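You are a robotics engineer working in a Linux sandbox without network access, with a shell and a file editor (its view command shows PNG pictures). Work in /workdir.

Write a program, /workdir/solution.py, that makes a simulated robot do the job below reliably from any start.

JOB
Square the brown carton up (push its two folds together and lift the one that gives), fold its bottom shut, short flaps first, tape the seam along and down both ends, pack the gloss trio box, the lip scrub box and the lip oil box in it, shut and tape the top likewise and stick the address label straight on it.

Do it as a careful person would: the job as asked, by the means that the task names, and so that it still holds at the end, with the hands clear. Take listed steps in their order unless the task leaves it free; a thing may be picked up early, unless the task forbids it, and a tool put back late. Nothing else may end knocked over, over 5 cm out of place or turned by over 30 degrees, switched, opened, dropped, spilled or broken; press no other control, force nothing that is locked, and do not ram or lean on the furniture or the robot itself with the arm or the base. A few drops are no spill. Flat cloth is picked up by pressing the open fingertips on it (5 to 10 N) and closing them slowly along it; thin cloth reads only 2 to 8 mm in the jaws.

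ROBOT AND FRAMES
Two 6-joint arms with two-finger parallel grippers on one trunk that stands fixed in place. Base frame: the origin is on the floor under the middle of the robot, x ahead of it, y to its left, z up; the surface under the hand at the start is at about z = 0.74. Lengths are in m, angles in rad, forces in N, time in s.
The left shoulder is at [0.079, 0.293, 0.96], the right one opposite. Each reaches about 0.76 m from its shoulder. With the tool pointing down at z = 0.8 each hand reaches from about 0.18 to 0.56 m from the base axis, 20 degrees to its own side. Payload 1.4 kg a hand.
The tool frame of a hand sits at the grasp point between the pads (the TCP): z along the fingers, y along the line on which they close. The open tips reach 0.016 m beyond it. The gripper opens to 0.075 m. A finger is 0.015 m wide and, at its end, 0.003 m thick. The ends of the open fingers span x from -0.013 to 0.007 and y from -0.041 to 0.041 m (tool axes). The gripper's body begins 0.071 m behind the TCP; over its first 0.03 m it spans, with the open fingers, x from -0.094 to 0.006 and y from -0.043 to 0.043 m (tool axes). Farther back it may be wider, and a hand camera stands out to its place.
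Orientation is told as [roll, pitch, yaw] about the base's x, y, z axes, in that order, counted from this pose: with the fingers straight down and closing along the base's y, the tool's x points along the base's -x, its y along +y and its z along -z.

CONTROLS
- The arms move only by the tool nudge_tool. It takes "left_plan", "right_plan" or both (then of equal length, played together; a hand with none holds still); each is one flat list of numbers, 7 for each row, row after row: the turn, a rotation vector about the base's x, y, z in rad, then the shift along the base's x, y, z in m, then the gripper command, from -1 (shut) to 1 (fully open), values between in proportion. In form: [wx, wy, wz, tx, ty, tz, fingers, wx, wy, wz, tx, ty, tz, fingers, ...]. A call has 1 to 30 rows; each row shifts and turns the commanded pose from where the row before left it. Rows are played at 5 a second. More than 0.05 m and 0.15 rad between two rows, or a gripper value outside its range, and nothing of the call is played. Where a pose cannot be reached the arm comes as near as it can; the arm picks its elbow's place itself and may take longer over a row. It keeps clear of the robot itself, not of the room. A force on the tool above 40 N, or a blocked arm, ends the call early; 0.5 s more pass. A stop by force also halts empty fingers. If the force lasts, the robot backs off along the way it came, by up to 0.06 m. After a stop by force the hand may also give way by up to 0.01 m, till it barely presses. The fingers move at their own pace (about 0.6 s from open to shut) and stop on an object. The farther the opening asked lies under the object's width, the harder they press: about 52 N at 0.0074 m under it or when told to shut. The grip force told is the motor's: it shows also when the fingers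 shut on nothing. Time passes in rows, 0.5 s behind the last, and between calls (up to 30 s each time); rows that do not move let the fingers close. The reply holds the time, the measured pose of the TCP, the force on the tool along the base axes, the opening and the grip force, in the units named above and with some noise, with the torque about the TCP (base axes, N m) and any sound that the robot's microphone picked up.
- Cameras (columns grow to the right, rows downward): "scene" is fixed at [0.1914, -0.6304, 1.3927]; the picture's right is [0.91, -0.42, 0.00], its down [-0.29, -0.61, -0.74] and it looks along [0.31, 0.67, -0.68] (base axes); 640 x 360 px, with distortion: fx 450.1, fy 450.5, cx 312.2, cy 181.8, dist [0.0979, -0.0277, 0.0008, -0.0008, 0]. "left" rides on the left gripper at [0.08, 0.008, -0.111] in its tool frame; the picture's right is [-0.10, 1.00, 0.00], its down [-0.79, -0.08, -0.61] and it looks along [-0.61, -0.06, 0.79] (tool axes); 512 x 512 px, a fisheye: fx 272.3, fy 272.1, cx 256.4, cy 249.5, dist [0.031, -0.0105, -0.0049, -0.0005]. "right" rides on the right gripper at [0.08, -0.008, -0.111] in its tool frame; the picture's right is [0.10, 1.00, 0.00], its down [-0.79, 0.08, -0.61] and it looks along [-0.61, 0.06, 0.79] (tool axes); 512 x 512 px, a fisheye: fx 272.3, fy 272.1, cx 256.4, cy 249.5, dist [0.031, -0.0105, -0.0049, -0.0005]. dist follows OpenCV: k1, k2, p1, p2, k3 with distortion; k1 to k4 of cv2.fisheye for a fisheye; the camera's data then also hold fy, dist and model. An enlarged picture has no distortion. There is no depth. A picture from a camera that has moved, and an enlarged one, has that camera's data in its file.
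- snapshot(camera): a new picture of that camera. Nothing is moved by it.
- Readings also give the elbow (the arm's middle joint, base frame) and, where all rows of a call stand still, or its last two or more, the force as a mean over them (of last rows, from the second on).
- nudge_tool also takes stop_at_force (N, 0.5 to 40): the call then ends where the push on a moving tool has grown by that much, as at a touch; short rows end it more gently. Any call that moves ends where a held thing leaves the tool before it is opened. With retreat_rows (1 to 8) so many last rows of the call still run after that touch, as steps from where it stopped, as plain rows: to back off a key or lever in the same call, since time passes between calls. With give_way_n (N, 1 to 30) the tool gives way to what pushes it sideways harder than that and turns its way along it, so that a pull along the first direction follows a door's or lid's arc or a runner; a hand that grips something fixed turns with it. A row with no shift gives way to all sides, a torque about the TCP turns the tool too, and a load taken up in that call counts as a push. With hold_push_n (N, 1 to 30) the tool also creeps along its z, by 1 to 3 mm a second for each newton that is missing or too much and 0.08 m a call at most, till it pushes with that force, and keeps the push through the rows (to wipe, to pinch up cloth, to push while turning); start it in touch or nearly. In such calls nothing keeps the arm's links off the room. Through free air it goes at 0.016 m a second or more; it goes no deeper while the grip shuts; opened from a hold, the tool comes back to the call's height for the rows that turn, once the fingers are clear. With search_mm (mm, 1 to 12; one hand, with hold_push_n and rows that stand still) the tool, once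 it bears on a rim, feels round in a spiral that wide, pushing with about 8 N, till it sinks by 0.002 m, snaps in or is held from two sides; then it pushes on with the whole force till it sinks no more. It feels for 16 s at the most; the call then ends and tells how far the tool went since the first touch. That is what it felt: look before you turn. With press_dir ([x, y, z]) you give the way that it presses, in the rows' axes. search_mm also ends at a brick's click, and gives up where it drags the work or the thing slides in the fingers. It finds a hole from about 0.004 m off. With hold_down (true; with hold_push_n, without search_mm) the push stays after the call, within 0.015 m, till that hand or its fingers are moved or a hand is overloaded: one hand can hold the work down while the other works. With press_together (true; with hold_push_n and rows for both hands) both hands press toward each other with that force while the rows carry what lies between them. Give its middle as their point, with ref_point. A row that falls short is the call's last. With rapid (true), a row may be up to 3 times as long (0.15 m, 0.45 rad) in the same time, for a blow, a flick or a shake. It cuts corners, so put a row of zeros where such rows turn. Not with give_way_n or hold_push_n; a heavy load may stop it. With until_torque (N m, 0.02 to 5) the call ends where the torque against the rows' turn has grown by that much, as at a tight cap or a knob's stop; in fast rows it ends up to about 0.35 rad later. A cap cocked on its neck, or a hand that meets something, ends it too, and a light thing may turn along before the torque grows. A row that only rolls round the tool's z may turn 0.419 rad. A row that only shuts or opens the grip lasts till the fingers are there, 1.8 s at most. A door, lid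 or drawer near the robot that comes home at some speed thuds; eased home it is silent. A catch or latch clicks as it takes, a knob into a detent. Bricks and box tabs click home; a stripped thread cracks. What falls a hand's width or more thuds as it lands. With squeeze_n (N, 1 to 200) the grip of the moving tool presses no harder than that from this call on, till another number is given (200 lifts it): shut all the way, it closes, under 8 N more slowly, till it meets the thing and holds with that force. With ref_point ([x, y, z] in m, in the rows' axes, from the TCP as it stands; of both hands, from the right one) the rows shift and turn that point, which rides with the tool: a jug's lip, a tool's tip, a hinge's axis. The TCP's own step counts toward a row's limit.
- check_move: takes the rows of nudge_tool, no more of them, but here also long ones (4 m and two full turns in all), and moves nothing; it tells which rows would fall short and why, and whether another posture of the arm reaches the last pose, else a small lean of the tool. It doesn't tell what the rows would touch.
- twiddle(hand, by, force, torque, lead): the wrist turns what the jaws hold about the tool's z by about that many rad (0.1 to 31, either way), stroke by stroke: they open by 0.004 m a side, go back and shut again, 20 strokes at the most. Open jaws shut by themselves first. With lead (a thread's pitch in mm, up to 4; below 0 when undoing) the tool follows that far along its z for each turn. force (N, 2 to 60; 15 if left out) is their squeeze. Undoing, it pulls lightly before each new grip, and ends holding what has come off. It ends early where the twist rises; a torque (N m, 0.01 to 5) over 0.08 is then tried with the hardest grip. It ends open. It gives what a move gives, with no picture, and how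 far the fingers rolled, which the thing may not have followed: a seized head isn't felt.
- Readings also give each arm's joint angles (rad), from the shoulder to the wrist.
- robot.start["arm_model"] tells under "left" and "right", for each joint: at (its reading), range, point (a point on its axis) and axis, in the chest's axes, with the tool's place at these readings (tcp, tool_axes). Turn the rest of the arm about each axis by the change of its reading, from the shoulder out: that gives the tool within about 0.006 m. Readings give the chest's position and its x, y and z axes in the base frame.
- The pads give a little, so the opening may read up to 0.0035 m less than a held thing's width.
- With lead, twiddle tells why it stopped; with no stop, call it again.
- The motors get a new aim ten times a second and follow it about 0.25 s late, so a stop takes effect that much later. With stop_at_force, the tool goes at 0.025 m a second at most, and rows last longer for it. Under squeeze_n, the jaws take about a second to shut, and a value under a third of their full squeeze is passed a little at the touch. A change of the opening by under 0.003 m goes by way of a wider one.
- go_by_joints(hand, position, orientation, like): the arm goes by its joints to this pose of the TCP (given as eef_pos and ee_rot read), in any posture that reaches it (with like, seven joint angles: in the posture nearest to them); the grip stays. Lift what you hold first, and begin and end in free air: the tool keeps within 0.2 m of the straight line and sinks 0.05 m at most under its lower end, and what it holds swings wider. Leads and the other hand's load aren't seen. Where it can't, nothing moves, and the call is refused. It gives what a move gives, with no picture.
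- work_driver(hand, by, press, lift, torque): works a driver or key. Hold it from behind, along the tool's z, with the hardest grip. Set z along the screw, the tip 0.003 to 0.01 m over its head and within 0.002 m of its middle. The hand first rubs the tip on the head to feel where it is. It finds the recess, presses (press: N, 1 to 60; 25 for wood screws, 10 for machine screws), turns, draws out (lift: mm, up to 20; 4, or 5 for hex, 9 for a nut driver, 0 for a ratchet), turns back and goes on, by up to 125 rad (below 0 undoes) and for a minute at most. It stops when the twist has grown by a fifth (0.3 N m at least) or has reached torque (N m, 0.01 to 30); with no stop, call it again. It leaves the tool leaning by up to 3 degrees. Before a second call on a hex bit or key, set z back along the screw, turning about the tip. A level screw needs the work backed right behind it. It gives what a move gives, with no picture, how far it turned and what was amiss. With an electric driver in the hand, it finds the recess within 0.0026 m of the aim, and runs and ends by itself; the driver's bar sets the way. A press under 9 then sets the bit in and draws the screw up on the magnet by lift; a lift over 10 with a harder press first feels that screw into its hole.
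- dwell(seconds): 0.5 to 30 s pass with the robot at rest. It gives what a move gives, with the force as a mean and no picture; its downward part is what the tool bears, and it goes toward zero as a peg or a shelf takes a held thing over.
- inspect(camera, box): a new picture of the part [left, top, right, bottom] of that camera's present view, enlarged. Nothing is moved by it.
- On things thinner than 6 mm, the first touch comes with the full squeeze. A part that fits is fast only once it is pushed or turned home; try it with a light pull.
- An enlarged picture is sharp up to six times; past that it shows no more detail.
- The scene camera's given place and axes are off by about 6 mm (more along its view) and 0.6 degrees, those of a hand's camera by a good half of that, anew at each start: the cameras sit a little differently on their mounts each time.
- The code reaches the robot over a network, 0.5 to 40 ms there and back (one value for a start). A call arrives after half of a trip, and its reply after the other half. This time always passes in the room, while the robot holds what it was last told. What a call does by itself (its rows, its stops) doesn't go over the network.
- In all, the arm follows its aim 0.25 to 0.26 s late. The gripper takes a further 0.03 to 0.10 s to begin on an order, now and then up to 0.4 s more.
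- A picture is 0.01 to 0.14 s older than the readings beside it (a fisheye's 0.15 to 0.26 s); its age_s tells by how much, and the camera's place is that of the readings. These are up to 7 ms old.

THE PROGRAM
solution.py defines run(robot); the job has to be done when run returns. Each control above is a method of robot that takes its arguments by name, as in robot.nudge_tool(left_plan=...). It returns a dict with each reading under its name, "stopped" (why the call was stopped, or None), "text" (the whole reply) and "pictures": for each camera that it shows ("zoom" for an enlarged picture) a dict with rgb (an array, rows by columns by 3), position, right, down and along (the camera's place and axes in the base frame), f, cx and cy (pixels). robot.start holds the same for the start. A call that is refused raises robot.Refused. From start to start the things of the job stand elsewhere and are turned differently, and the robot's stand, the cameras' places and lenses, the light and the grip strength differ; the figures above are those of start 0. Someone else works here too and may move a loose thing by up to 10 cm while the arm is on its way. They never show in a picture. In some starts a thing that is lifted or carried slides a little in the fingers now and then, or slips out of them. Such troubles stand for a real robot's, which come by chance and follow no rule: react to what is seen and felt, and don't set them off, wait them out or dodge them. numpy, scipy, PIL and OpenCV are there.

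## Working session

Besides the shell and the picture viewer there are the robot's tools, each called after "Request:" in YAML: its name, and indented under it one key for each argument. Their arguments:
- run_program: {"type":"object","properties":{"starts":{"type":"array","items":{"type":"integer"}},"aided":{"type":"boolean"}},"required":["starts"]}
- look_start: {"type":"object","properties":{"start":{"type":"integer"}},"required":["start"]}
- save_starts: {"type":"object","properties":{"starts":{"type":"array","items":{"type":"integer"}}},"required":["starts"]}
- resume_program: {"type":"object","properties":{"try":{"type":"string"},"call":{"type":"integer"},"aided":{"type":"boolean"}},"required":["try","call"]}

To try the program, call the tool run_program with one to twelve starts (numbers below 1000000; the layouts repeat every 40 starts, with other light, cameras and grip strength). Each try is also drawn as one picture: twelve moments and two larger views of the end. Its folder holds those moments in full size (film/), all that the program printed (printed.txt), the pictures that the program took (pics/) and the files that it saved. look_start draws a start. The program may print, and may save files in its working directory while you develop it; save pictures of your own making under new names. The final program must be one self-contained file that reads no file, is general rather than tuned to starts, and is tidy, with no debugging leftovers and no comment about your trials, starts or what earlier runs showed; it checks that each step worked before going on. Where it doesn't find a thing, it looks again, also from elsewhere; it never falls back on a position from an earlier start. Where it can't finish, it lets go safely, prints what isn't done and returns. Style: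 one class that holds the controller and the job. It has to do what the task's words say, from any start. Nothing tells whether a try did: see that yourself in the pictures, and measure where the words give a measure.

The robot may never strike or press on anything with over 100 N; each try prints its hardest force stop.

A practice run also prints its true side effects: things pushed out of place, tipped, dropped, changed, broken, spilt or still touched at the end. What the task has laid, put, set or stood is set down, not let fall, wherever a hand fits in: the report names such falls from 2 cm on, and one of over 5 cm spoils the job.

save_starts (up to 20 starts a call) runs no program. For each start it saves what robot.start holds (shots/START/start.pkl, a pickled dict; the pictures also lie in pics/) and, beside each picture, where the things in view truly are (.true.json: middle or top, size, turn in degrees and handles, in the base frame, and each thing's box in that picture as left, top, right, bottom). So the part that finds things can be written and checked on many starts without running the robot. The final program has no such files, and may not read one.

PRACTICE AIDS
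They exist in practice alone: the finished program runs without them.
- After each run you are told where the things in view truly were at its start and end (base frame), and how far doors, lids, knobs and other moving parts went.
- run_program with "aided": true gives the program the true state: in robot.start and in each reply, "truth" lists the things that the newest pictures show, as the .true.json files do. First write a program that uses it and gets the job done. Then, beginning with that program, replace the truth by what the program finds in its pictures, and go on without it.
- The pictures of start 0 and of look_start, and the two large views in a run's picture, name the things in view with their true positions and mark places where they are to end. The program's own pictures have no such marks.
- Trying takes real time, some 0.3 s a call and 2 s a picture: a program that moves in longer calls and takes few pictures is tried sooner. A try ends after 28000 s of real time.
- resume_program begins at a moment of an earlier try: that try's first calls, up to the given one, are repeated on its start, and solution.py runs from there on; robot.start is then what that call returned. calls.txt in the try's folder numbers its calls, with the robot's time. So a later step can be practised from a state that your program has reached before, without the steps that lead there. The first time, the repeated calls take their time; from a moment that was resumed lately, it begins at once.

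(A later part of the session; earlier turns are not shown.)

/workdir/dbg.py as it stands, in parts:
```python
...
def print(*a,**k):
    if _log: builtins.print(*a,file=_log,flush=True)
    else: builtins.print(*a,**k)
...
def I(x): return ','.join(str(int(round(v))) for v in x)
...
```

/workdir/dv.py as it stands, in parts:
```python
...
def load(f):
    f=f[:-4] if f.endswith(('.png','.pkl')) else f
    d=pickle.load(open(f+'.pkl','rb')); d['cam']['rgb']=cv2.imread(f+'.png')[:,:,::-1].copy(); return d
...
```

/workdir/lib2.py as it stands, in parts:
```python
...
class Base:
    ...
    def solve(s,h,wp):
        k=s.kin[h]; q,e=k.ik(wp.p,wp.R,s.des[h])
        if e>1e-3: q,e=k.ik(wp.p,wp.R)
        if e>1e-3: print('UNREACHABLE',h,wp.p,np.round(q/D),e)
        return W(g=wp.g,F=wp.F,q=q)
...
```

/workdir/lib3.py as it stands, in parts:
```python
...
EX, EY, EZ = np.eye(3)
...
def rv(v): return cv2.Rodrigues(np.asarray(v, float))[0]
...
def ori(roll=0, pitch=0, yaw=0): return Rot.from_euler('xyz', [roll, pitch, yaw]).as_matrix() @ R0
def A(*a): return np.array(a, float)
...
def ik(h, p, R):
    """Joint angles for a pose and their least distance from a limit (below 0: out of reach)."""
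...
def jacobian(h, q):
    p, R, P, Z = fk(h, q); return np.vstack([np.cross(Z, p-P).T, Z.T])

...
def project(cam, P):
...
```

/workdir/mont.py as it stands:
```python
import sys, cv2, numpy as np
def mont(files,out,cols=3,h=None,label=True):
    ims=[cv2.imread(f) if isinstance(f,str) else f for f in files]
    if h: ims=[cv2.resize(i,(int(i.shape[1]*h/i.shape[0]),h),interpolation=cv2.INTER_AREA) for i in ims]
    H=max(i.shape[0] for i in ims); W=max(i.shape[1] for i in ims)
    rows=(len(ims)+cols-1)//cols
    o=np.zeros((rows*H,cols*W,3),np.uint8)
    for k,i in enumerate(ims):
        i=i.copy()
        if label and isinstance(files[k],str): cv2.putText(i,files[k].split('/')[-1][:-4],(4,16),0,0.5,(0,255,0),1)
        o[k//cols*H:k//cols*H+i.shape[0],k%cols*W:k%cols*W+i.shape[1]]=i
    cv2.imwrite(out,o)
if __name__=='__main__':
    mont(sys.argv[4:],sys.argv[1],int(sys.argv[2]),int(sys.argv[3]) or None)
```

```bash
cd /workdir; cat dbg.py lf.py gn.py e13.py e14.py
```

```text
import builtins
_log=open('log.txt','w') if not __name__.startswith('lib') else None
def print(*a,**k):
    if _log: builtins.print(*a,file=_log,flush=True)
    else: builtins.print(*a,**k)
def carton_true(truth):
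    t=truth['brown carton inside']; y=t['yaw']*D
    R=np.c_[A(np.cos(y),np.sin(y),0),A(-np.sin(y),np.cos(y),0),EZ]
    p=np.array(t['top'])+R[:,1]*.045; p[2]=.74
    return p,R
def I(x): return ','.join(str(int(round(v))) for v in x)
def brief(s,tag,hands=HANDS):
    o=str(tag)+' '
    for h in hands:
        p,R=s.pose(h); o+=f"{h[0]}:{I(p*1e3)} e{I(-s.lag(h)*1e3)} F{I(s.force(h))} "
    print(o, s.angles())
def jlog(s,tag,hands=HANDS):
    print(tag,*[f"{h[0]} e{I((s.pose(h)[0]-s.want(h)[0])*1e3)} q{I((s.q(h)-s.now[h].q)/D*10)} b{I(s.bias[h]/D*10)}" for h in hands])
def tipzoom(s,h,half=70,name=None):
    x=256
    return s.zoom(h,[x-half,215-half,x+half,215+half],name)

DRY=False
def tube(s,guess=None):
    """true frame of the squared carton: centre of the walls; X=u (left->right), Z=bottom->top"""
    if DRY and guess is not None: return guess[0],np.c_[guess[1],np.cross(EZ,guess[1]),EZ]
    a=[];b=[]
    for t in s.last['truth']:
        n=t['name'].split()
        if n[:2]!=['brown','carton'] or 'centre' not in t: continue
        side=n[2] if len(n)>2 else 'front'
        d={'front':EY,'back':-EY,'left':-EX,'right':EX}[side]; long=side in('front','back'); r=.08 if long else .11
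        if n[-1]=='flap':
            z=EZ if n[3]=='top' else -EZ; an=t['now']*D
            p=d*r+z*(.05 if long else .0465)+rv(np.cross(d,z)*an)@(z*.04+d*.0015)
        else: p=d*(r+.0015)
        a.append(p); b.append(t['centre'])
    a=np.array(a);b=np.array(b); R=Rot.align_vectors(b-b.mean(0),a-a.mean(0))[0].as_matrix()
    c=b.mean(0)-R@a.mean(0)
    print('   tube',len(a),I(c*1e3),'u',I(R[:,0]*100),'w',I(R[:,2]*100),'res',round(np.abs(a@R.T+c-b).max()*1e3,1))
    return c,R
def qs(s,tag=''): print(tag,*[h[0]+I(s.q(h)/D) for h in HANDS])

def true_room(s):
    for k,n in (('feeder','label feeder'),('leaflet','carton leaflet'),('gun','red tape gun'),('box gloss','gloss trio box'),('box scrub','lip scrub box'),('box oil','lip oil box')):
        if n in s.truth: t=s.truth[n]; s.room[k]=Box(A(*t['centre']),rv(EZ*t['yaw']*D),A(*t['size'])/2)
def turn_by_flap(s,h,c,u,ztop,to,yaw):
    u1=heading(yaw); c=A(c[0],c[1],ztop-.018); c1=A(*to,ztop-.018)
    def P(c,u,g,side,k,lean): f=np.cross(EZ,u); return W(c+f*.0815*side,frame_zy(-EZ*cs(lean)[0]+u*cs(lean)[1],f*k),g)
    opts=[(side,k,lean) for lean in (0,-15,15,-30,30,-45,45) for side in (-1,1) for k in (1,-1)]
    o=opts[s.choose(h,[[shifted(P(c,u,0,*o),EZ*.04),P(c,u,0,*o),shifted(P(c1,u1,0,*o),EZ*.04)] for o in opts],('carton',))]; print(o)
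    s.goto(**{h:shifted(P(c,u,0,*o),EZ*.04)}); qs(s)
    s.move(**{h:P(c,u,0,*o)},v=.06); s.move(**{h:W(g=-1)},hold=5); print('width',s.last[h+'_grip_width'])
    s.move(**{h:[shifted(P(c,u,-1,*o),EZ*.006),shifted(P(c1,u1,-1,*o),EZ*.006),P(c1,u1,-1,*o)]},v=.08,w=.4); brief(s,'turned')
    s.move(**{h:W(g=0)},hold=4); s.move(**{h:shifted(P(c1,u1,0,*o),EZ*.04)}); s.snap('scene'); return tube(s,(c1,u1))
def fold_pair(s,c,n0,half,zh,F0,T=4,r=.06):
    """folds the two flaps whose hinges lie at c -+ n0*half; the left hand works toward +n0"""
    c=A(c[0],c[1],zh); Rs={}; N={'left':n0,'right':-n0}; u=np.cross(EZ,n0)
    def geo(h,a): n=N[h]; return n,EZ*cs(a)[0]+n*cs(a)[1],n*cs(a)[0]-EZ*cs(a)[1]
    def on(h,R,a,out=0,F=None,r=r):
        n,e,m=geo(h,a); return poke(c-n*half+e*r-m*(.003+out),R,m,F)
    def stop(h,R,out=0,F=None): return on(h,R,0,out,F,-.02)
    for h in HANDS:
        n=N[h]; C=fan(-EZ+n*.9,u,(10,20),(0,180,30,-30,150,210)); Rs[h]=C[s.choose(h,[[on(h,R,0,.025),on(h,R,0),on(h,R,90),stop(h,R,.005)] for R in C],('carton flap',),False,fence=(c,n))]
    s.goto(right=on('right',Rs['right'],0,.025),left=stop('left',Rs['left'],.025)); qs(s)
    for h,o in (('right','left'),('left','right')):
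        F=F0; R=Rs[h]
        s.move(**{h:on(h,R,0),o:stop(o,Rs[o])},v=.06); brief(s,'near')
        for a in (10,25,45,65,80,90):
            n,e,m=geo(h,a); P=F*(m-e*.4*cs(a)[0])
            s.move(**{h:on(h,R,a,0,P),o:stop(o,Rs[o],0,-n*(P@n))},v=.05); brief(s,f"{a} {F:.1f}")
            F=float(np.clip(F+150*s.lag(h)@m,F0*.5,F0*1.6))
        s.wait(T)
        path=[on(h,R,65,0,F*.3*geo(h,65)[2]),on(h,R,40,.005),on(h,R,15,.02,r=.07)]
        if h=='right': s.move(right=path+[on(h,R,0,.025),stop(h,R,.025)],left=[stop(o,Rs[o])]*3+[stop(o,Rs[o],.025),on(o,Rs[o],0,.025)],v=.08)
        else: s.move(left=path,right=[stop(o,Rs[o])]*2+[stop(o,Rs[o],.03)],v=.08)
        brief(s,'free'); c1,R1=tube(s,(c,u))
    return c1,R1
def hold_flaps(s,c,u,zt,xh=.06,F=16):
    f=np.cross(EZ,u); c=A(c[0],c[1],zt)-u*xh
    C=[frame_zy(-EZ*cs(a)[0]+u*cs(a)[1],f*k) for a in (40,35,45,30) for k in (1,-1)]
    R=C[s.choose('left',[[tip(c+EZ*.07,R,1),tip(c+EZ*.004,R,0)] for R in C],('carton flap',))]
    s.goto(left=tip(c+EZ*.075,R,1)); qs(s)
    s.move(left=[tip(c+EZ*.045,R,1),tip(c+EZ*.025,R,.6,-EZ*F*.6),tip(c+EZ*.004,R,.3,-EZ*F)],v=.03); brief(s,'hold'); print(s.last['left_grip_width'])
    return tube(s,(c+u*xh,u))
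ROL=A(.141,-.050,0)
GB=np.array([[x,-.017,0,.019] for x in (-.14,-.11,-.08,-.05)]+[[.036+.026*cs(a)[0],.009+.026*cs(a)[1],0,.032] for a in range(0,360,60)]+[[x,y,z,.012] for x,y in ((.141,-.05),(.118,-.034),(.1,-.02)) for z in (-.018,.018)])
def grasp(t,fl=-1,xg=-.045): return A(xg,-.017,-.004),frame_zy(A(np.sin(t*D),0,-np.cos(t*D)),EY*fl)
def gun_true(s):
    t=s.truth['red tape gun']; return A(*t['centre']),rv(EZ*t['yaw']*D)
def pick_gun(s,t=15):
    o,G=gun_true(s); gp,gR=grasp(t); p,R=o+G@gp,G@gR
    s.goto(right=W(p+EZ*.07,R,.6)); qs(s); s.snap('right')
    s.move(right=W(p),v=.06); brief(s,'at gun',['right'])
    s.move(right=W(g=-1),hold=6); print('width',s.last['right_grip_width'],s.last['right_grasp_force']); brief(s,'shut',['right']); s.snap('right')
    s.room.pop('gun',0); s.held['right']=np.c_[(GB[:,:3]-gp)@gR,GB[:,3]]; s.mem['grasp']=(gp,gR)
    s.move(right=W(p+EZ*.08),v=.05); s.wait(1);  brief(s,'lifted',['right']); jlog(s,'',['right']); s.snap('right'); print(s.truth['red tape gun'],s.last['right_moment'])
def gun_at(s,c,X,a,b,th,F=None):
    gp,gR=s.mem['grasp']
    gx=-X*cs(th)[0]-EZ*cs(th)[1]; gy=-X*cs(th)[1]+EZ*cs(th)[0]; G=np.c_[gx,gy,np.cross(gx,gy)]
    return tip(c+X*a+EZ*b,G@gR,None,F,(ROL-gp)@gR)
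def views(s,tag):
    s.zoom('scene',[230,90,460,250],tag)
    print(tag,'gun',s.truth['red tape gun']['centre'],[ {k:v for k,v in t.items() if k!='box'} for n,t in s.truth.items() if 'tape' in n and 'gun' not in n])
def run(robot):
    s=Base(robot); true_room(s); s.room.pop('gun',0)
    off=pickle.load(open('/workdir/v/off.pkl','rb'))
    if not DRY:
        for h in HANDS: s.cmd[h]=(s.cmd[h][0]+off[h][0],s.cmd[h][1]@off[h][1])
    c,R=tube(s,(A(.44,-.04,.87),heading(-30))); u=R[:,0]*np.sign(-R[1,0]); c[2]=.923; X=-u; B=np.c_[X,np.cross(EZ,X),EZ]
    gp,gR=grasp(15); gp=gp+A(-.005,0,.012); s.mem['grasp']=(gp,gR); s.load['right']=(4.5,(A(.03,0,0)-gp)@gR); at=(ROL-gp)@gR
    L=s.want('left'); L=W(L.p+A(-.015,.01,0),L.R); s.mem['L']=tuple(L)
    def go(a,b,th,n=None,Fn=0,Ft=0*EZ):
        F=Ft+(0 if n is None else n*Fn)
        s.move(right=gun_at(s,c,X,a,b,th,F),left=L._replace(F=-X*(F@X)-16*EZ),v=.04,w=.3)
        print(I((a*1e3,b*1e3,th)),'lag',I(s.lag('right',at)@B*1e3),'rot',I(logR(s.pose('right')[1]@s.want('right').R.T)@B/D),'b',I(s.bias['right']/D*10),'F',I(s.force('right')@B),s.angles())
        s.trim('right',[] if n is None else [n],at)
    for a in (-.16,-.15,-.14,-.13): go(a,-.04,72)
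    go(-.125,-.04,72,X,5); views(s,'a')
    for b in (-.03,-.02,-.01,0): go(-.125,b,72,X,4,EZ*2)
    views(s,'b'); tube(s,(c,u))
    go(-.125,.012,72,X,1,EZ*2); go(-.122,.022,72,None,0,EZ*2); go(-.11,.02,72,None,0,X*1.5+EZ); views(s,'c')
    for a in (-.1,-.085,-.07): go(a,.012,75,-EZ,5,X*2)
    views(s,'d')
    for a in (-.05,-.03,-.01): go(a,.012,78,-EZ,5,X*2)
    views(s,'e'); tube(s,(c,u)); s.snap('left')
def views(s,tag):
    s.zoom('scene',[200,100,400,250],tag)
def look_pose(h,target,dirn,dist,up):
    k=1 if h=='left' else -1
    R=frame_zx(dirn,up)@frame_zx(A(-.3,0,1),EX).T
    return W(target-unit(dirn)*dist-R@A(.08,.008*k,-.111),R,1)
def look(s,h,target,dirs,dist,name):
    C=[look_pose(h,target,d,dist,heading(a)) for d in dirs for a in range(0,360,30)]
    s.goto(**{h:C[s.choose(h,[[x] for x in C],room=.04)]}); p=s.snap(h,name)
    if p: x=project(p,target); s.zoom(h,np.clip([x[0]-110,x[1]-110,x[0]+110,x[1]+110],0,511),name+'z')
def run(robot):
    s=Base(robot); true_room(s); s.room.pop('gun',0)
    c,R=tube(s,(A(.44,-.04,.87),heading(-30))); u=R[:,0]*np.sign(-R[1,0]); c[2]=.923; X=-u; f=np.cross(EZ,u); B=np.c_[X,np.cross(EZ,X),EZ]
    gp,gR=s.mem['grasp']; at=(ROL-gp)@gR; set_carton(s,c,u,.923,(None,None)); s.held['right']=np.c_[(GB[:,:3]-gp)@gR,GB[:,3]]
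    L=s.want('left')
    s.move(left=[L,shifted(L,EZ*.03+X*.03)],v=.05); brief(s,'off')
    path=[gun_at(s,c,X,*x) for x in ((0,.012,78),(.03,.012,62),(.07,.012,47),(.113,.012,40),(.125,-.05,40),(.135,-.05,80))]
    C=fan(-EZ-f*.5+u*.5,f,(12,24)); P=c+f*.06+u*.03
    Q=np.array([ik('right',w.p,w.R)[0] for w in path]); body=s.body('right',Q)
    q,m=ik('left',np.array([poke(P,R,-EZ).p for R in C]),np.array(C))
    g=np.min([ball_gap(s.body('left',q,-1),(b,body[1])) for b in body[0]],0)
    sc=np.minimum(np.minimum(g/.03,m/(20*D)),s.gap('left',q,-1,(),False,True)/.01); i=sc.argmax(); print(i,g[i],m[i]/D,I(q[i]/D)); RL=C[i]
    s.goto(left=poke(P+EZ*.03,RL,-EZ)); s.move(left=[poke(P,RL,-EZ),poke(P,RL,-EZ,-12*EZ)],v=.04); brief(s,'hold')
    def go(a,b,th,n=None,Fn=0,Ft=0*EZ):
        F=Ft+(0 if n is None else n*Fn)
        s.move(right=gun_at(s,c,X,a,b,th,F),left=poke(P,RL,-EZ,-12*EZ-X*(F@X)),v=.04,w=.3)
        print(I((a*1e3,b*1e3,th)),'lag',I(s.lag('right',at)@B*1e3),'rot',I(logR(s.pose('right')[1]@s.want('right').R.T)@B/D),'b',I(s.bias['right']/D*10),'F',I(s.force('right')@B))
        s.trim('right',[] if n is None else [n],at)
    for a,th in ((.01,70),(.03,62),(.05,54),(.07,47),(.09,42),(.105,40)): go(a,.012,th,-EZ,5,X*1.5)
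    views(s,'a'); tube(s,(c,u))
    for k in (10,35,60,85): go(.113+.012*cs(k)[1],.012*cs(k)[0],40,-EZ*cs(k)[0]-X*cs(k)[1],4,X*cs(k)[0]-EZ*cs(k)[1])
    views(s,'b'); tube(s,(c,u))
    for b in (-.012,-.025,-.038,-.05): go(.125,b,40,-X,4,-EZ)
    views(s,'c'); tube(s,(c,u))
    for th in (48,56,64,72,80): go(.116-.0277*cs(th+64.4)[0] if th>52 else .125,-.05,th,-X,3,-EZ)
    views(s,'d'); tube(s,(c,u))
    go(.17,-.05,70); go(.17,.04,70)
    s.goto(right=W(s.want('right').p+A(0,-.3,0),rv(EZ*-.5)@s.want('right').R),w=.4)
    s.move(left=[poke(P,RL,-EZ),poke(P+EZ*.04,RL,-EZ)])
    look(s,'left',c+X*.11,[u-EZ*.6,u-EZ,u-EZ-f*.5],.22,'end')
```

Request:
resume_program:
  try: "036_start26"
  call: 105
  aided: true

```text
start 26: the program ran to its end; ended at 278 s after 33 calls; force stops 0; side effects: tape gun is still touched; picture: runs/038_start26/film.png
truly, at the start (base frame, m): brown carton middle [0.428, -0.116, 0.742], turned -101.0 degrees; gloss trio box middle [0.338, 0.254, 0.753], turned 96.0 degrees; brown carton inside top [0.384, -0.107, 0.823], turned -101.0 degrees; lip scrub box middle [0.483, 0.357, 0.76], turned -58.0 degrees; lip oil box middle [0.317, 0.119, 0.756], turned 109.0 degrees; address label middle [0.579, 0.162, 0.815], turned -103.0 degrees; brown carton left bottom flap middle [0.348, -0.07, 0.748], turned to 0.0 degrees (shut 90.0, open 0.0); brown carton front bottom flap middle [0.338, -0.099, 0.742], turned to 0.0 degrees (shut 90.0, open 0.0); brown carton left wall middle [0.434, -0.086, 0.748], turned to 2.0 degrees (shut 90.0, open 0.0); brown carton back bottom flap middle [0.308, -0.256, 0.751], turned to 0.0 degrees (shut 90.0, open 0.0); brown carton back wall middle [0.398, -0.273, 0.751], turned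 to 178.0 degrees (shut 90.0, open 0.0); brown carton right bottom flap middle [0.307, -0.286, 0.745], turned to -0.0 degrees (shut 90.0, open 0.0); brown carton left top flap middle [0.52, -0.103, 0.748], turned to 0.0 degrees (shut 90.0, open 0.0); brown carton front top flap middle [0.518, -0.133, 0.742], turned to 0.0 degrees (shut 90.0, open 0.0); brown carton right wall middle [0.392, -0.303, 0.745], turned to 2.0 degrees (shut 90.0, open 0.0); label feeder middle [0.604, 0.156, 0.777], turned -103.0 degrees
truly, at the end (base frame, m): brown carton middle [0.398, -0.109, 0.871], turned -30.0 degrees; gloss trio box middle [0.338, 0.254, 0.753], turned 96.0 degrees; brown carton inside top [0.44, -0.039, 0.916], turned -30.0 degrees; lip scrub box middle [0.483, 0.357, 0.76], turned -58.0 degrees; lip oil box middle [0.317, 0.119, 0.756], turned 109.0 degrees; address label middle [0.579, 0.162, 0.815], turned -103.0 degrees; red tape gun middle [0.282, -0.266, 1.123], turned -53.0 degrees; brown carton left wall middle [0.346, 0.016, 0.871], turned to 87.7 degrees (shut 90.0, open 0.0); brown carton left bottom flap middle [0.38, -0.006, 0.918], turned to 90.2 degrees (shut 90.0, open 0.0); brown carton left top flap middle [0.346, 0.016, 0.784], turned to -0.0 degrees (shut 90.0, open 0.0); brown carton front bottom flap middle [0.419, -0.074, 0.922], turned to 90.2 degrees (shut 90.0, open 0.0); brown carton back bottom flap middle [0.466, -0.007, 0.922], turned to 90.3 degrees (shut 90.0, open 0.0); brown carton back wall middle [0.486, 0.029, 0.871], turned to 92.3 degrees (shut 90.0, open 0.0); brown carton front top flap middle [0.398, -0.109, 0.78], turned to -0.1 degrees (shut 90.0, open 0.0); brown carton right bottom flap middle [0.505, -0.075, 0.918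], turned to 90.0 degrees (shut 90.0, open 0.0); brown carton back top flap middle [0.486, 0.028, 0.78], turned to 1.4 degrees (shut 90.0, open 0.0)
truly, parts that move: brown carton left bottom flap turns from 90 (shut) to 0 (open) degrees: 0 at the start, 0 to 90.3 on the way, 90.2 at the end; brown carton front bottom flap turns from 90 (shut) to 0 (open) degrees: 0 at the start, 0 to 90.3 on the way, 90.2 at the end; brown carton left wall turns from 90 (shut) to 0 (open) degrees: 2 at the start, 2 to 87.7 on the way, 87.7 at the end; brown carton back bottom flap turns from 90 (shut) to 0 (open) degrees: 0 at the start, 0 to 90.3 on the way, 90.3 at the end; brown carton back wall turns from 90 (shut) to 0 (open) degrees: 178 at the start, 92.3 to 178 on the way, 92.3 at the end; brown carton right bottom flap turns from 90 (shut) to 0 (open) degrees: -0 at the start, -0 to 90 on the way, 90 at the end; brown carton left top flap turns from 90 (shut) to 0 (open) degrees: 0 at the start, 0 to 0 on the way, -0 at the end; brown carton front top flap turns from 90 (shut) to 0 (open) degrees: 0 at the start, -0.5 to 0 on the way, -0.1 at the end
```

```bash
cd /workdir; R=$(ls -d runs/* | tail -1); cat $R/log.txt; ls $R; python3 mont.py v/m.png 3 400 $R/0*.png
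```

```text
restored (np.float64(0.002), '/workdir/runs/036_start26/states3.pkl', 220.0)
   tube 10 442,-40,870 u 85,-52,0 w 0,0,-100 res 3.0
off l:342,17,969 e2,-1,0 F4,-2,1 r:439,-49,1126 e-1,0,-2 F5,0,5  bbf=90 fbf=90 lbf=90 rbf=90 rw=88
176 0.038297399299268675 39.40768002223557 -18,41,79,21,139,-29
hold l:497,7,932 e-4,0,-3 F-2,0,14 r:438,-48,1126 e-2,1,-2 F4,0,5  bbf=90 fbf=90 lbf=90 rbf=90 rw=88
   TXT heard: rip
10,12,70 lag -5,-1,1 rot 0,-1,1 b -3,8,9,11,17,-12 F -2,-3,6
30,12,62 lag 2,0,0 rot 0,1,0 b -2,11,7,11,24,-15 F -3,-4,4
   TXT heard: rip
50,12,54 lag 6,-1,-1 rot 0,1,0 b -5,9,7,13,18,-10 F -1,-3,5
   TXT heard: rip
70,12,47 lag 5,1,-2 rot 0,1,0 b -1,9,5,13,20,-5 F -2,0,5
   TXT heard: rip
90,12,42 lag 5,-1,-3 rot 0,1,0 b -3,4,5,17,14,2 F -2,0,5
   TXT heard: rip
105,12,40 lag 4,-1,-3 rot 0,1,0 b -2,2,7,14,12,6 F -1,1,4
   tube 10 443,-40,871 u 86,-52,0 w 0,0,-100 res 3.0
115,12,40 lag -8,-10,27 rot 3,-3,0 b -2,2,7,12,9,9 F -1,1,-4
120,10,40 lag 3,-18,22 rot 3,-1,-2 b -2,0,10,17,10,-4 F 0,-1,-2
123,6,40 lag 11,-24,23 rot 5,1,-1 b -4,1,9,17,11,-23 F 3,0,-1
   TXT heard: rip
125,1,40 lag 14,-15,8 rot 3,2,-1 b -6,2,2,7,22,-40 F 3,2,-2
   tube 10 443,-40,871 u 86,-52,0 w 0,0,-100 res 3.0
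125,-12,40 lag 14,-5,-8 rot 1,3,-2 b -6,3,-4,-1,27,-45 F 5,0,0
   TXT heard: rip
125,-25,40 lag 14,-6,-10 rot 0,2,-2 b -7,0,0,2,26,-39 F 4,0,-1
   TXT heard: rip
125,-38,40 lag 13,-8,-4 rot 1,2,-2 b -8,1,6,1,24,-33 F 5,0,0
125,-50,40 lag 13,-9,-2 rot 1,2,-1 b -10,2,6,2,24,-31 F 5,1,-1
   tube 10 443,-40,871 u 86,-52,0 w 0,0,-100 res 3.0
   TXT heard: snap
125,-50,48 lag 15,-7,0 rot 0,2,-1 b -11,1,4,5,23,-28 F 5,0,-7
130,-50,56 lag 17,-8,0 rot 1,2,-1 b -10,3,-3,14,27,-27 F 6,0,-7
133,-50,64 lag 18,-6,-4 rot 0,3,-2 b -8,2,-4,14,31,-26 F 5,-1,-6
136,-50,72 lag 18,2,-10 rot -1,2,-2 b -9,5,-5,15,30,-24 F 6,0,-6
139,-50,80 lag 18,10,-14 rot -2,3,-2 b -9,7,-2,17,32,-24 F 6,4,-4
   tube 10 443,-40,871 u 86,-51,0 w 0,0,-100 res 2.9
170,-50,70 lag 30,-13,5 rot 2,4,-3 b -10,9,2,26,32,-25 F -1,1,-2
170,40,70 lag 8,-7,11 rot 2,1,-1 b -2,5,3,15,10,-7 F -1,4,-9
   choose left 2 36 34 50
01_a.pkl
01_a.png
02_b.pkl
02_b.png
03_c.pkl
03_c.png
04_d.pkl
04_d.png
05_end.pkl
05_end.png
06_endz.pkl
06_endz.png
calls.txt
end.pkl
film
film.png
jl.txt
log.txt
pics
printed.txt
solution.py
start.pkl
states3.pkl
```

View /workdir/v/m.png

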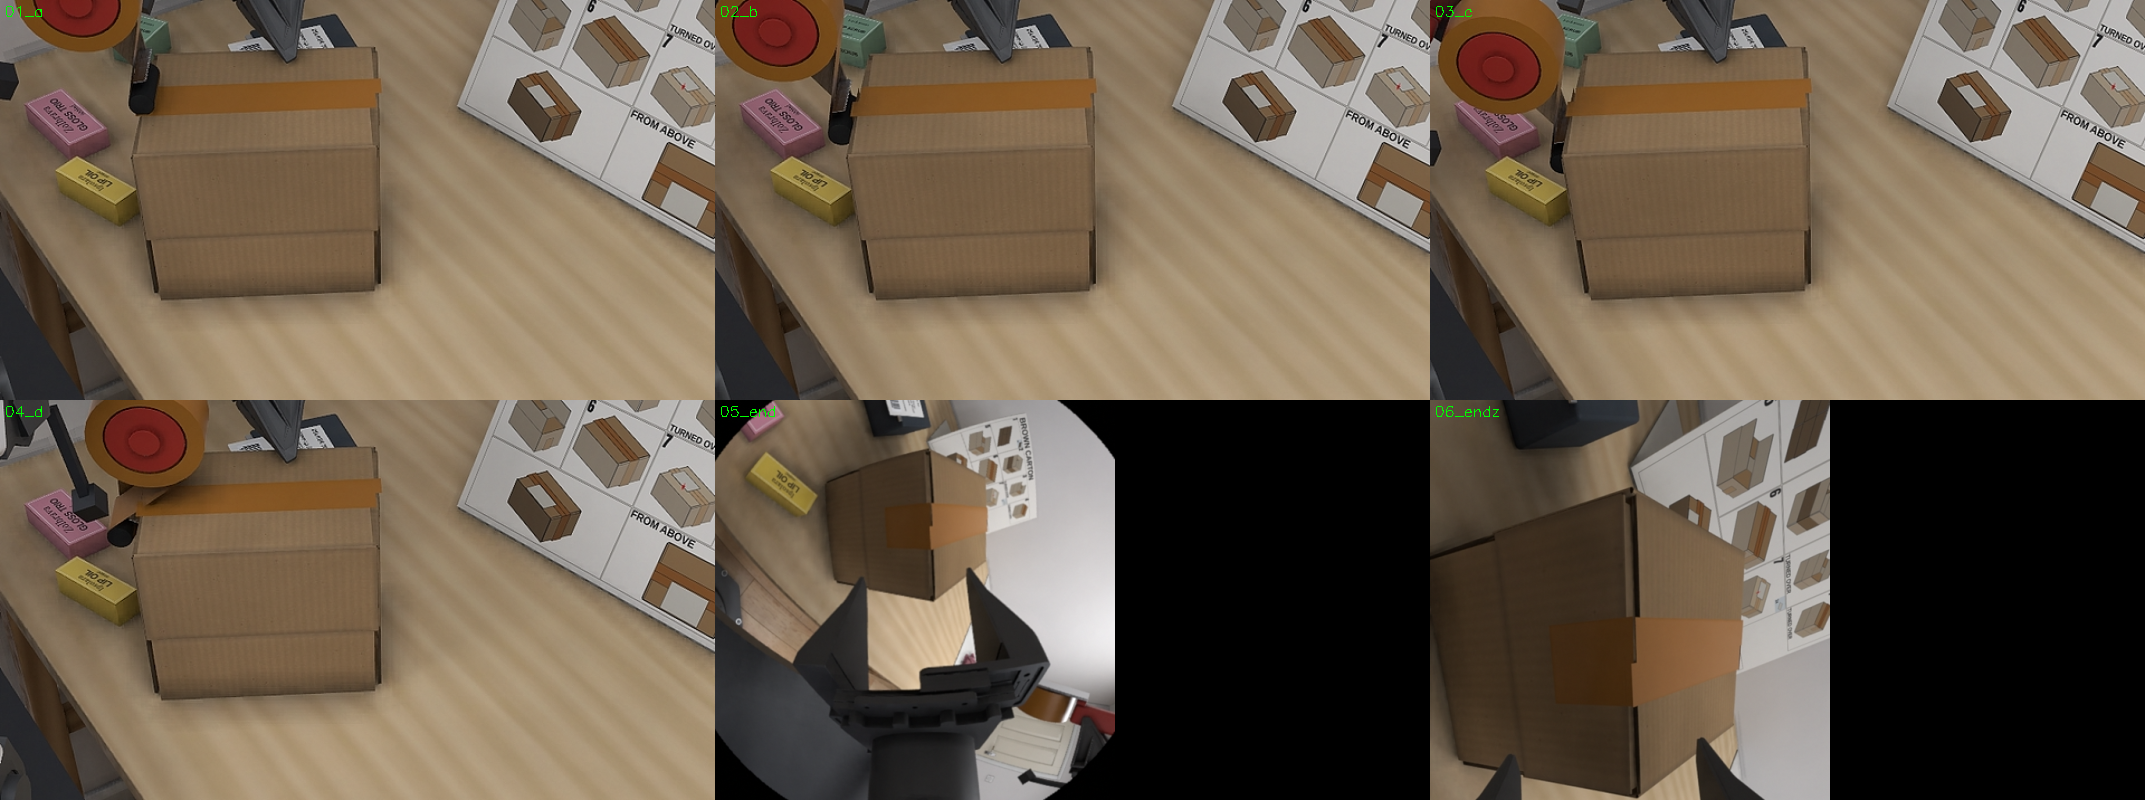

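```bash
cd /workdir
ls runs/005_start10 | head -80; cat dv.py; cat sq.py fl.py ff.py; cat dry.py; python3 -c "
import json
d=json.load(open('shots/10/pics/000_left.true.json'))
print(type(d)); 
for t in (d if isinstance(d,list) else d.get('things',d)): print(t)
"; ls shots/10/pics
```

```text
01_left.pkl
01_left.png
02_left.pkl
02_left.png
03_left.pkl
03_left.png
04_left.pkl
04_left.png
05_left.pkl
05_left.png
06_left.pkl
06_left.png
07_left.pkl
07_left.png
08_left.pkl
08_left.png
09_left.pkl
09_left.png
10_left.pkl
10_left.png
11_left.pkl
11_left.png
12_left.pkl
12_left.png
13_right.pkl
13_right.png
14_right.pkl
14_right.png
15_right.pkl
15_right.png
16_right.pkl
16_right.png
17_right.pkl
17_right.png
18_right.pkl
18_right.png
19_right.pkl
19_right.png
20_right.pkl
20_right.png
21_right.pkl
21_right.png
22_right.pkl
22_right.png
23_right.pkl
23_right.png
24_right.pkl
24_right.png
calls.txt
film.png
printed.txt
solution.py
start.pkl
import sys,os,glob,pickle,json
import numpy as np, cv2
src=(open('/workdir/lib3.py').read()+open('/workdir/dbg.py').read()).replace("_log=open('log.txt','w') if not __name__.startswith('lib') else None","_log=None")
exec(src)
from mont import mont
def load(f):
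    f=f[:-4] if f.endswith(('.png','.pkl')) else f
    d=pickle.load(open(f+'.pkl','rb')); d['cam']['rgb']=cv2.imread(f+'.png')[:,:,::-1].copy(); return d
def draw(im,cam,segs,col=(0,255,0),k=1):
    for a,b in segs:
        P=np.linspace(a,b,12)
        if np.any((P-cam['position'])@cam['along']<0.005): continue
        p=(project(cam,P)+.5)*k-.5
        cv2.polylines(im,[np.round(p*16).astype(np.int32)],False,col,1,cv2.LINE_AA,4)
    return im
def shot(n):
    s=pickle.load(open(f'/workdir/shots/{n}/start.pkl','rb')); T={}
    for c in ['scene','right','left']:
        for t in json.load(open(f'/workdir/shots/{n}/pics/000_{c}.true.json'))['things']: T[t['name']]=t
    return s,T
def rect(cam,o,ex,ey,xr,yr,res=.0005,grid=.02):
    xs=np.arange(xr[0],xr[1],res); ys=np.arange(yr[1],yr[0],-res)
    P=o+xs[None,:,None]*ex+ys[:,None,None]*ey
    px=project(cam,P).astype(np.float32)
    im=cv2.remap(cam['rgb'][:,:,::-1],px[...,0],px[...,1],cv2.INTER_LINEAR)
    if grid:
        for x in np.arange(np.ceil(xr[0]/grid),xr[1]/grid)*grid:
            i=int((x-xr[0])/res); im[::4,min(i,im.shape[1]-1)]=(255,255,0); cv2.putText(im,str(int(round(x*1e3))),(i+1,10),0,.33,(0,255,0))
        for y in np.arange(np.ceil(yr[0]/grid),yr[1]/grid)*grid:
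            i=int((yr[1]-y)/res); im[min(i,im.shape[0]-1),::4]=(255,255,0); cv2.putText(im,str(int(round(y*1e3))),(1,i-1),0,.33,(0,255,0))
    return im
def square(s,T=10):
    c,C=carton_true(s.truth); u,w=C[:,0],C[:,1]
    def P(a,b,z): return c+C@A(a,b-.01,z)
    def RL(a): return rv(w*-a*D)@frame_zx(-EZ,-w)
    def RR(a): return rv(w*a*D)@frame_zx(-EZ,u)
    s.goto(left=tip(P(-.125,0,.05),RL(25),-1),right=tip(P(.29,0,.05),RR(20),-1))
    s.move(left=tip(P(-.119,0,.0),RL(25)),right=tip(P(.287,0,.002),RR(20)),v=.05); brief(s,'down')
    def stage(F,th,a,b,steep=None,out=0):
        f=A(.11+.16*np.cos(th*D),0,.16*np.sin(th*D)); d=C@unit(f+A(.11,0,0))
        if steep: d=C@A(np.cos(steep*D),0,np.sin(steep*D))
        return tip(P(-.113,0,0),RL(a),F=F*d-3*EZ),tip(P(*f+A(.004+out,0,-.003)),RR(b),F=-F*d)
    for st in ((15,0,25,20),(15,22,25,15),(22,22,25,15),(9,45,30,10),(6,75,35,0),(5,93,42,0),(9,97,42,0,70)):
        l,r=stage(*st); r=s.move(left=l,right=r,v=.08,w=.4)
    brief(s,f'{st}')
    s.move(left=[tip(P(-.19,-.03,.07),RL(42))],v=.1); s.goto(left=W(A(.28,.26,.92),ori(0,-.2,0)));  brief(s,'left away')
    s.move(right=[stage(7,118,0,0,75)[1],stage(7,135,0,0,80)[1]],v=.06); brief(s,135)
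    if T: s.wait(T)
    s.move(right=[stage(2,118,0,0,75)[1],stage(0,100,0,0,75,.005)[1],stage(0,80,0,0,75,.015)[1],tip(P(.17,0,.2),RR(0))],v=.08); brief(s,'free')
def flip(s,c,u,z1,to=None,gam=40,p0=12,yaw1=None):
    """turn the carton by 90 deg about u; c: middle of the end walls"""
    u=unit(A(u[0],u[1],0)); f=np.cross(EZ,u)
    to=c if to is None else A(*to[:2],0); c1=A(to[0],to[1],z1)
    def W2(c,a,out=0,F=0,g=.2,u=u):
        f=np.cross(EZ,u); d=f*np.cos((a+p0)*D)-EZ*np.sin((a+p0)*D); o={}
        for h,k in (('left',1),('right',-1)):
            n=u*k; z=n*np.cos(gam*D)+d*np.sin(gam*D)
            o[h]=tip(c-n*(.115+out),frame_zx(z,-d),g,F*n)
        return o
    def seq(*L): return {h:[x[h] for x in L] for h in HANDS}
    s.goto(**W2(c+EZ*.05,0,.05)); qs(s)
    s.move(**seq(W2(c,0,.015)),v=.1); brief(s,'near')
    s.move(**seq(W2(c,0,0,0),W2(c,0,0,6)),v=.04); brief(s,'grip'); qs(s)
    L=[]
    u1=u if yaw1 is None else A(np.cos(yaw1),np.sin(yaw1),0)
    for a in range(0,91,15):
        m=c+(c1-c)*a/90; m[2]=max(m[2],.74+max(np.abs(A(c[2]-.74,z1-.74)@A(np.cos(a*D),np.sin(a*D))),0))+.015
        L.append(W2(m,a,0,6,u=unit(u+(u1-u)*a/90)))
    s.move(**seq(*L),v=.1,w=.5); brief(s,'turned'); qs(s); tube(s)
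    s.move(**seq(W2(c1-EZ*.003,90,0,6,u=u1)),v=.04); brief(s,'down'); tube(s)
    s.move(**seq(W2(c1,90,0,0,u=u1),W2(c1,90,.03,u=u1)),v=.06); brief(s,'free'); return tube(s)
def short_flaps(s,c,u,zh,T=10,amax=140):
    f=np.cross(EZ,u); c=A(c[0],c[1],zh); F={h:6. for h in HANDS}
    def geo(h,a):
        n=u*(1 if h=='left' else -1); return n,EZ*np.cos(a*D)+n*np.sin(a*D),n*np.cos(a*D)-EZ*np.sin(a*D)
    def W2(a,r=.064,out=0,k=0,lean=28):
        o={}
        for h in HANDS:
            n,e,m=geo(h,a)
            z=unit(-EZ*np.cos(lean*D)+n*np.sin(lean*D)+f*.15)
            o[h]=tip(c-n*.11+e*r-m*(.006+out),frame_zx(z,-n),-1,k*F[h]*m)
        return o
    def seq(*L): return {h:[x[h] for x in L] for h in HANDS}
    s.goto(**W2(0,out=.04)); qs(s)
    s.move(**W2(0,out=.0),v=.06); brief(s,'touch')
    for a in (15,30,45,60,75,90,105,120,130,amax):
        s.move(**W2(a,k=min(a/25,1)),v=.04); brief(s,f"{a} {F['left']:.1f} {F['right']:.1f}")
        for h in HANDS: F[h]=float(np.clip(F[h]+200*(s.want(h)[0]-s.pose(h)[0])@geo(h,a)[2],2,12))
    qs(s); s.wait(T); brief(s,'held')
    s.move(**seq(W2(115,k=.4),W2(85),W2(60,r=.07,out=.02),W2(10,r=.08,out=.03)),v=.07); brief(s,'free'); return tube(s)
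"""dry run of solution.py on a robot without physics: python3 dry.py RUN_DIR_with_pkl [start]"""
import sys,os,pickle,glob,numpy as np,builtins
os.chdir('/tmp'); src=open('/workdir/solution.py').read().replace("_log=open('log.txt','w') if not __name__.startswith('lib') else None","_log=None")
G={'__name__':'sol'}; exec(compile(src,'solution.py','exec'),G); G['DRY']=True
rv,ori,Rot,R0=G['rv'],G['ori'],G['Rot'],G['R0']
class Fake:
    class Refused(Exception): pass
    def __init__(s,st): s.start=st; s.st=dict(st); s.st.update(text='',stopped=None); s.n=0
    def nudge_tool(s,left_plan=None,right_plan=None,**k):
        s.st=dict(s.st); s.n+=1
        for h,pl in (('left',left_plan),('right',right_plan)):
            if pl is None: continue
            rows=np.reshape(pl,(-1,7)); w=G['LAST'].now[h] if False else None
            p=np.array(s.st[h+'_eef_pos']); R=ori(*s.st[h+'_ee_rot'])
            for r in rows: R=rv(r[:3])@R; p=p+r[3:6]
            s.st[h+'_eef_pos']=list(p); s.st[h+'_ee_rot']=list(Rot.from_matrix(R@R0).as_euler('xyz')); s.st[h+'_grip_width']=max((rows[-1,6]+1)*.0375,.02)
        s.st['time_s']+=len(rows)*.2+.5
        return s.st
    def dwell(s,seconds): s.st=dict(s.st); s.st['time_s']+=seconds; return s.st
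    def snapshot(s,camera): return dict(s.st,pictures={camera:{}})
    def inspect(s,camera,box): return dict(s.st,pictures={'zoom':{}})
B=G['Base']; B.keep=lambda s,p,n,c:p; B.save=lambda s:None; B.aim=lambda s,h,st:G['fk'](h,st.q)[:2]
B.trim=lambda *a,**k:None
op=B.play
def play(s,steps,**k):
    for h in steps[0]:
        Q=np.array([x[h].q for x in steps]); C,r=s.body(h,Q,steps[-1][h].g); r=r.copy(); r[[0,1,7,8]]=-1
        bad={n:round(float((G['box_gap'](b,C)-r).min())*1e3) for n,b in s.room.items()}
        o=G['OTHER'][h]; bad['arm']=round(1e3*G['ball_gap']((C,r),s.body(o,np.array([x[o].q for x in steps]),steps[-1][o].g) if o in steps[0] else s.body(o)).min())
        L=G['LIMITS']; m=np.minimum(Q-L[:,0],L[:,1]-Q).min()*57.3
        bad={n:v for n,v in bad.items() if v<2 and not n.startswith('carton flap')}
        if bad or m<6: print('      !',h,bad,round(m))
    return op(s,steps,**k)
B.play=play
if len(sys.argv)>2: G['brief']=lambda s,t,h=0:print(t)
else: G['brief']=lambda *a:None
st=pickle.load(open('/workdir/'+sys.argv[1],'rb')); r=Fake(st); G['run'](r); print('ok',r.n,'calls',round(r.st['time_s']-st['time_s']),'s')
<class 'dict'>
{'name': 'brown carton', 'centre': [0.389, -0.069, 0.742], 'size': [0.22, 0.101, 0.004], 'yaw': -89.0, 'tilt': 0, 'foot_top_z': [0.74, 0.743], 'box': [86, 154, 198, 217]}
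{'name': 'gloss trio box', 'centre': [0.301, 0.168, 0.753], 'size': [0.105, 0.05, 0.026], 'yaw': -110.0, 'tilt': 0, 'foot_top_z': [0.74, 0.766], 'box': [221, 97, 313, 158]}
{'name': 'brown carton inside', 'top': [0.345, -0.07, 0.823], 'size': [0.208, 0.148], 'yaw': -89.0}
{'name': 'lip scrub box', 'centre': [0.567, 0.395, 0.76], 'size': [0.052, 0.052, 0.04], 'yaw': 128.0, 'tilt': 0, 'foot_top_z': [0.74, 0.78], 'box': [373, 247, 409, 282]}
{'name': 'lip oil box', 'centre': [0.407, 0.194, 0.756], 'size': [0.095, 0.032, 0.032], 'yaw': -104.0, 'tilt': 0, 'foot_top_z': [0.74, 0.772], 'box': [254, 176, 323, 216]}
{'name': 'address label', 'centre': [0.583, 0.23, 0.815], 'size': [0.076, 0.114, 0.0], 'yaw': -104.0, 'tilt': 0, 'foot_top_z': [0.814, 0.816], 'box': [280, 276, 330, 321]}
{'name': 'brown carton left bottom flap', 'centre': [0.301, -0.04, 0.748], 'handles': [[0.27, -0.067, 0.749]], 'moves': 'turns', 'axis': [0.02, -1.0, 0.03], 'pivot': [0.342, -0.04, 0.748], 'now': 0.0, 'shut_open': [90.0, 0.0], 'box': [69, 105, 182, 179]}
{'name': 'brown carton front bottom flap', 'centre': [0.298, -0.071, 0.742], 'handles': [[0.265, -0.036, 0.742]], 'moves': 'turns', 'axis': [-0.02, 1.0, 0.0], 'pivot': [0.339, -0.07, 0.742], 'now': 0.0, 'shut_open': [90.0, 0.0], 'box': [46, 101, 183, 178]}
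{'name': 'brown carton left wall', 'centre': [0.389, -0.039, 0.748], 'moves': 'turns', 'axis': [-1.0, -0.02, 0.0], 'pivot': [0.39, -0.119, 0.749], 'now': 2.0, 'shut_open': [90.0, 0.0], 'box': [89, 157, 197, 223]}
{'name': 'brown carton back bottom flap', 'centre': [0.301, -0.23, 0.751], 'handles': [[0.269, -0.267, 0.751]], 'moves': 'turns', 'axis': [0.02, -1.0, 0.0], 'pivot': [0.342, -0.23, 0.751], 'now': 0.0, 'shut_open': [90.0, 0.0], 'box': [-5, 124, 96, 197]}
{'name': 'brown carton right bottom flap', 'centre': [0.306, -0.261, 0.745], 'handles': [[0.273, -0.235, 0.744]], 'moves': 'turns', 'axis': [-0.02, 1.0, -0.03], 'pivot': [0.346, -0.26, 0.745], 'now': -0.0, 'shut_open': [90.0, 0.0]}
{'name': 'brown carton back wall', 'centre': [0.392, -0.229, 0.751], 'moves': 'turns', 'axis': [-1.0, -0.02, 0.0], 'pivot': [0.394, -0.339, 0.749], 'now': 178.0, 'shut_open': [90.0, 0.0], 'box': [13, 170, 116, 233]}
{'name': 'brown carton left top flap', 'centre': [0.476, -0.037, 0.748], 'handles': [[0.509, -0.037, 0.748]], 'moves': 'turns', 'axis': [-0.02, 1.0, -0.03], 'pivot': [0.436, -0.038, 0.748], 'now': 0.0, 'shut_open': [90.0, 0.0], 'box': [112, 212, 204, 253]}
{'name': 'brown carton right wall', 'centre': [0.393, -0.259, 0.745], 'moves': 'turns', 'axis': [-1.0, -0.02, 0.0], 'pivot': [0.391, -0.179, 0.743], 'now': 2.0, 'shut_open': [90.0, 0.0]}
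{'name': 'brown carton front top flap', 'centre': [0.481, -0.067, 0.742], 'handles': [[0.513, -0.067, 0.742]], 'moves': 'turns', 'axis': [0.02, -1.0, 0.0], 'pivot': [0.44, -0.068, 0.742], 'now': 0.0, 'shut_open': [90.0, 0.0], 'box': [112, 214, 203, 252]}
{'name': 'brown carton back top flap', 'centre': [0.484, -0.227, 0.751], 'handles': [[0.516, -0.227, 0.751]], 'moves': 'turns', 'axis': [-0.02, 1.0, 0.0], 'pivot': [0.443, -0.228, 0.751], 'now': 0.0, 'shut_open': [90.0, 0.0], 'box': [38, 222, 128, 259]}
000_left.json
000_left.png
000_left.true.json
000_right.json
000_right.png
000_right.true.json
000_scene.json
000_scene.png
000_scene.true.json
```

```bash
cd /workdir; cat > cal1.py <<'E'
from dv import *
from scipy.optimize import least_squares
import itertools
def corners(t):
    return A(*t['centre'])+(np.array(list(itertools.product((-.5,.5),repeat=3)))*t['size'])@rv(EZ*t['yaw']*D).T
def moved(cam,x):
    R=rv(x[:3]); c=dict(cam); c['position']=np.array(cam['position'])+x[3:6]
    for k in ('right','down','along'): c[k]=R@np.array(cam[k])
    return c
def fitcam(cam,T):
    T=[t for t in T if 'box' in t and 'size' in t and t['name'] in ('brown carton','gloss trio box','lip scrub box','lip oil box','address label','label feeder')]
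    if len(T)<3: return None
    def res(x):
        c=moved(cam,x); o=[]
        for t in T:
            p=project(c,corners(t)); o+=list(np.r_[p.min(0),p.max(0)]-t['box'])
        return np.r_[o,x[3:]*30]
    r=least_squares(res,np.zeros(6),loss='soft_l1'); return r.x,np.abs(r.fun[:-3]).mean(),len(T)
if __name__=='__main__':
  for run in ('005_start0','005_start10'):
    for f in sorted(glob.glob(f'runs/{run}/*_*.pkl')):
        d=load(f); h=d['which'] if 'which' in d else f.split('_')[-1][:-4]
        T=d['last'].get('truth') or []
        o=fitcam(d['cam'],T)
        if o is None: print(f,'few',len(T)); continue
        x,e,n=o; L=d['last']; p,R=np.array(L[h+'_eef_pos']),ori(*L[h+'_ee_rot']); q=ik(h,p,R)[0]
        dp=x[3:]+(rv(x[:3])-np.eye(3))@(p-d['cam']['position'])
        dq=np.linalg.solve(jacobian(h,q),np.r_[dp,x[:3]])
        print(f[-12:-4],n,round(e,1),'q',I(q/D),' rot',I(x[:3]/D*10),' dTCP',I(dp*1e3),' dq',I(dq/D*10))
E
python3 cal1.py
```

```text
runs/005_start0/01_left.pkl few 16
runs/005_start0/02_left.pkl few 16
runs/005_start0/03_left.pkl few 16
runs/005_start0/04_left.pkl few 16
runs/005_start0/05_left.pkl few 16
runs/005_start0/06_left.pkl few 16
runs/005_start0/07_left.pkl few 16
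runs/005_start0/08_left.pkl few 16
runs/005_start0/09_left.pkl few 16
runs/005_start0/10_left.pkl few 16
runs/005_start0/11_left.pkl few 16
runs/005_start0/12_left.pkl few 16
runs/005_start0/13_right.pkl few 16
runs/005_start0/14_right.pkl few 16
runs/005_start0/15_right.pkl few 16
runs/005_start0/16_right.pkl few 16
runs/005_start0/17_right.pkl few 16
runs/005_start0/18_right.pkl few 16
runs/005_start0/19_right.pkl few 16
runs/005_start0/20_right.pkl few 16
runs/005_start0/21_right.pkl few 16
runs/005_start0/22_right.pkl few 16
runs/005_start0/23_right.pkl few 16
runs/005_start0/24_right.pkl few 16
runs/005_start10/01_left.pkl few 16
runs/005_start10/02_left.pkl few 16
runs/005_start10/03_left.pkl few 16
runs/005_start10/04_left.pkl few 16
runs/005_start10/05_left.pkl few 16
runs/005_start10/06_left.pkl few 16
runs/005_start10/07_left.pkl few 16
runs/005_start10/08_left.pkl few 16
runs/005_start10/09_left.pkl few 16
runs/005_start10/10_left.pkl few 16
runs/005_start10/11_left.pkl few 16
runs/005_start10/12_left.pkl few 16
runs/005_start10/13_right.pkl few 16
runs/005_start10/14_right.pkl few 16
runs/005_start10/15_right.pkl few 16
runs/005_start10/16_right.pkl few 16
runs/005_start10/17_right.pkl few 16
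runs/005_start10/18_right.pkl few 16
runs/005_start10/19_right.pkl few 16
runs/005_start10/20_right.pkl few 16
runs/005_start10/21_right.pkl few 16
runs/005_start10/22_right.pkl few 16
runs/005_start10/23_right.pkl few 16
runs/005_start10/24_right.pkl few 16
```

```bash
cd /workdir; python3 -c "
from dv import *
d=load('runs/005_start10/03_left.pkl'); print(d.keys(), d['last'].keys()); print(d['last']['truth'][:3]); print({k:v for k,v in d['cam'].items() if k!='rgb'})
d=load('runs/038_start26/05_end.pkl'); print(d['last']['truth'][:3])
"; ls runs/038_start26/pics runs/038_start26/film; python3 mont.py v/m.png 6 300 runs/005_start10/*_left.png runs/005_start10/*_right.png
```

```text
dict_keys(['cam', 'which', 'last', 'truth', 'cmd']) dict_keys(['stopped', 'time_s', 'left_eef_pos', 'left_ee_rot', 'left_force', 'left_mean force', 'left_moment', 'left_grip_width', 'left_grasp_force', 'left_joint angles', 'left_elbow', 'right_eef_pos', 'right_ee_rot', 'right_force', 'right_mean force', 'right_moment', 'right_grip_width', 'right_grasp_force', 'right_joint angles', 'right_elbow', "left joints allow a turn about the tool's z of", 'chest position', 'chest axes', 'truth'])
[{'name': 'brown carton', 'centre': [0.389, -0.069, 0.742], 'size': [0.22, 0.101, 0.004], 'yaw': -89.0, 'tilt': 0, 'foot_top_z': [0.74, 0.743]}, {'name': 'gloss trio box', 'centre': [0.301, 0.168, 0.753], 'size': [0.105, 0.05, 0.026], 'yaw': -110.0, 'tilt': 0, 'foot_top_z': [0.74, 0.766]}, {'name': 'brown carton inside', 'top': [0.345, -0.07, 0.823], 'size': [0.208, 0.148], 'yaw': -89.0}]
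{'position': array([ 0.1794, -0.1025,  0.9746]), 'right': array([0.1622, 0.9801, 0.1138]), 'down': array([ 0.5236, -0.1833,  0.8321]), 'along': array([ 0.8365, -0.0753, -0.5429]), 'f': 272.3, 'cx': 256.4, 'cy': 249.5, 'fy': 272.1, 'dist': array([ 0.031 , -0.0105, -0.0049, -0.0005]), 'model': 'fisheye', 'age_s': 0.225}
[{'name': 'brown carton', 'centre': [0.398, -0.109, 0.871], 'size': [0.22, 0.101, 0.004], 'yaw': -30.0, 'tilt': 90, 'foot_top_z': [0.821, 0.922]}, {'name': 'gloss trio box', 'centre': [0.338, 0.254, 0.753], 'size': [0.105, 0.05, 0.026], 'yaw': 96.0, 'tilt': 0, 'foot_top_z': [0.74, 0.766]}, {'name': 'brown carton inside', 'top': [0.44, -0.039, 0.916], 'size': [0.208, 0.148], 'yaw': -30.0}]
runs/038_start26/film:
00_220s.png
01_220s.png
02_232s.png
03_232s.png
04_245s.png
05_245s.png
06_258s.png
07_258s.png
08_278s.png
09_278s.png
10_278s.png
11_278s.png

runs/038_start26/pics:
141_left.json
141_left.png
152_zoom.json
152_zoom.png
158_zoom.json
158_zoom.png
163_zoom.json
163_zoom.png
170_zoom.json
170_zoom.png
177_left.json
177_left.png
178_zoom.json
178_zoom.png
```

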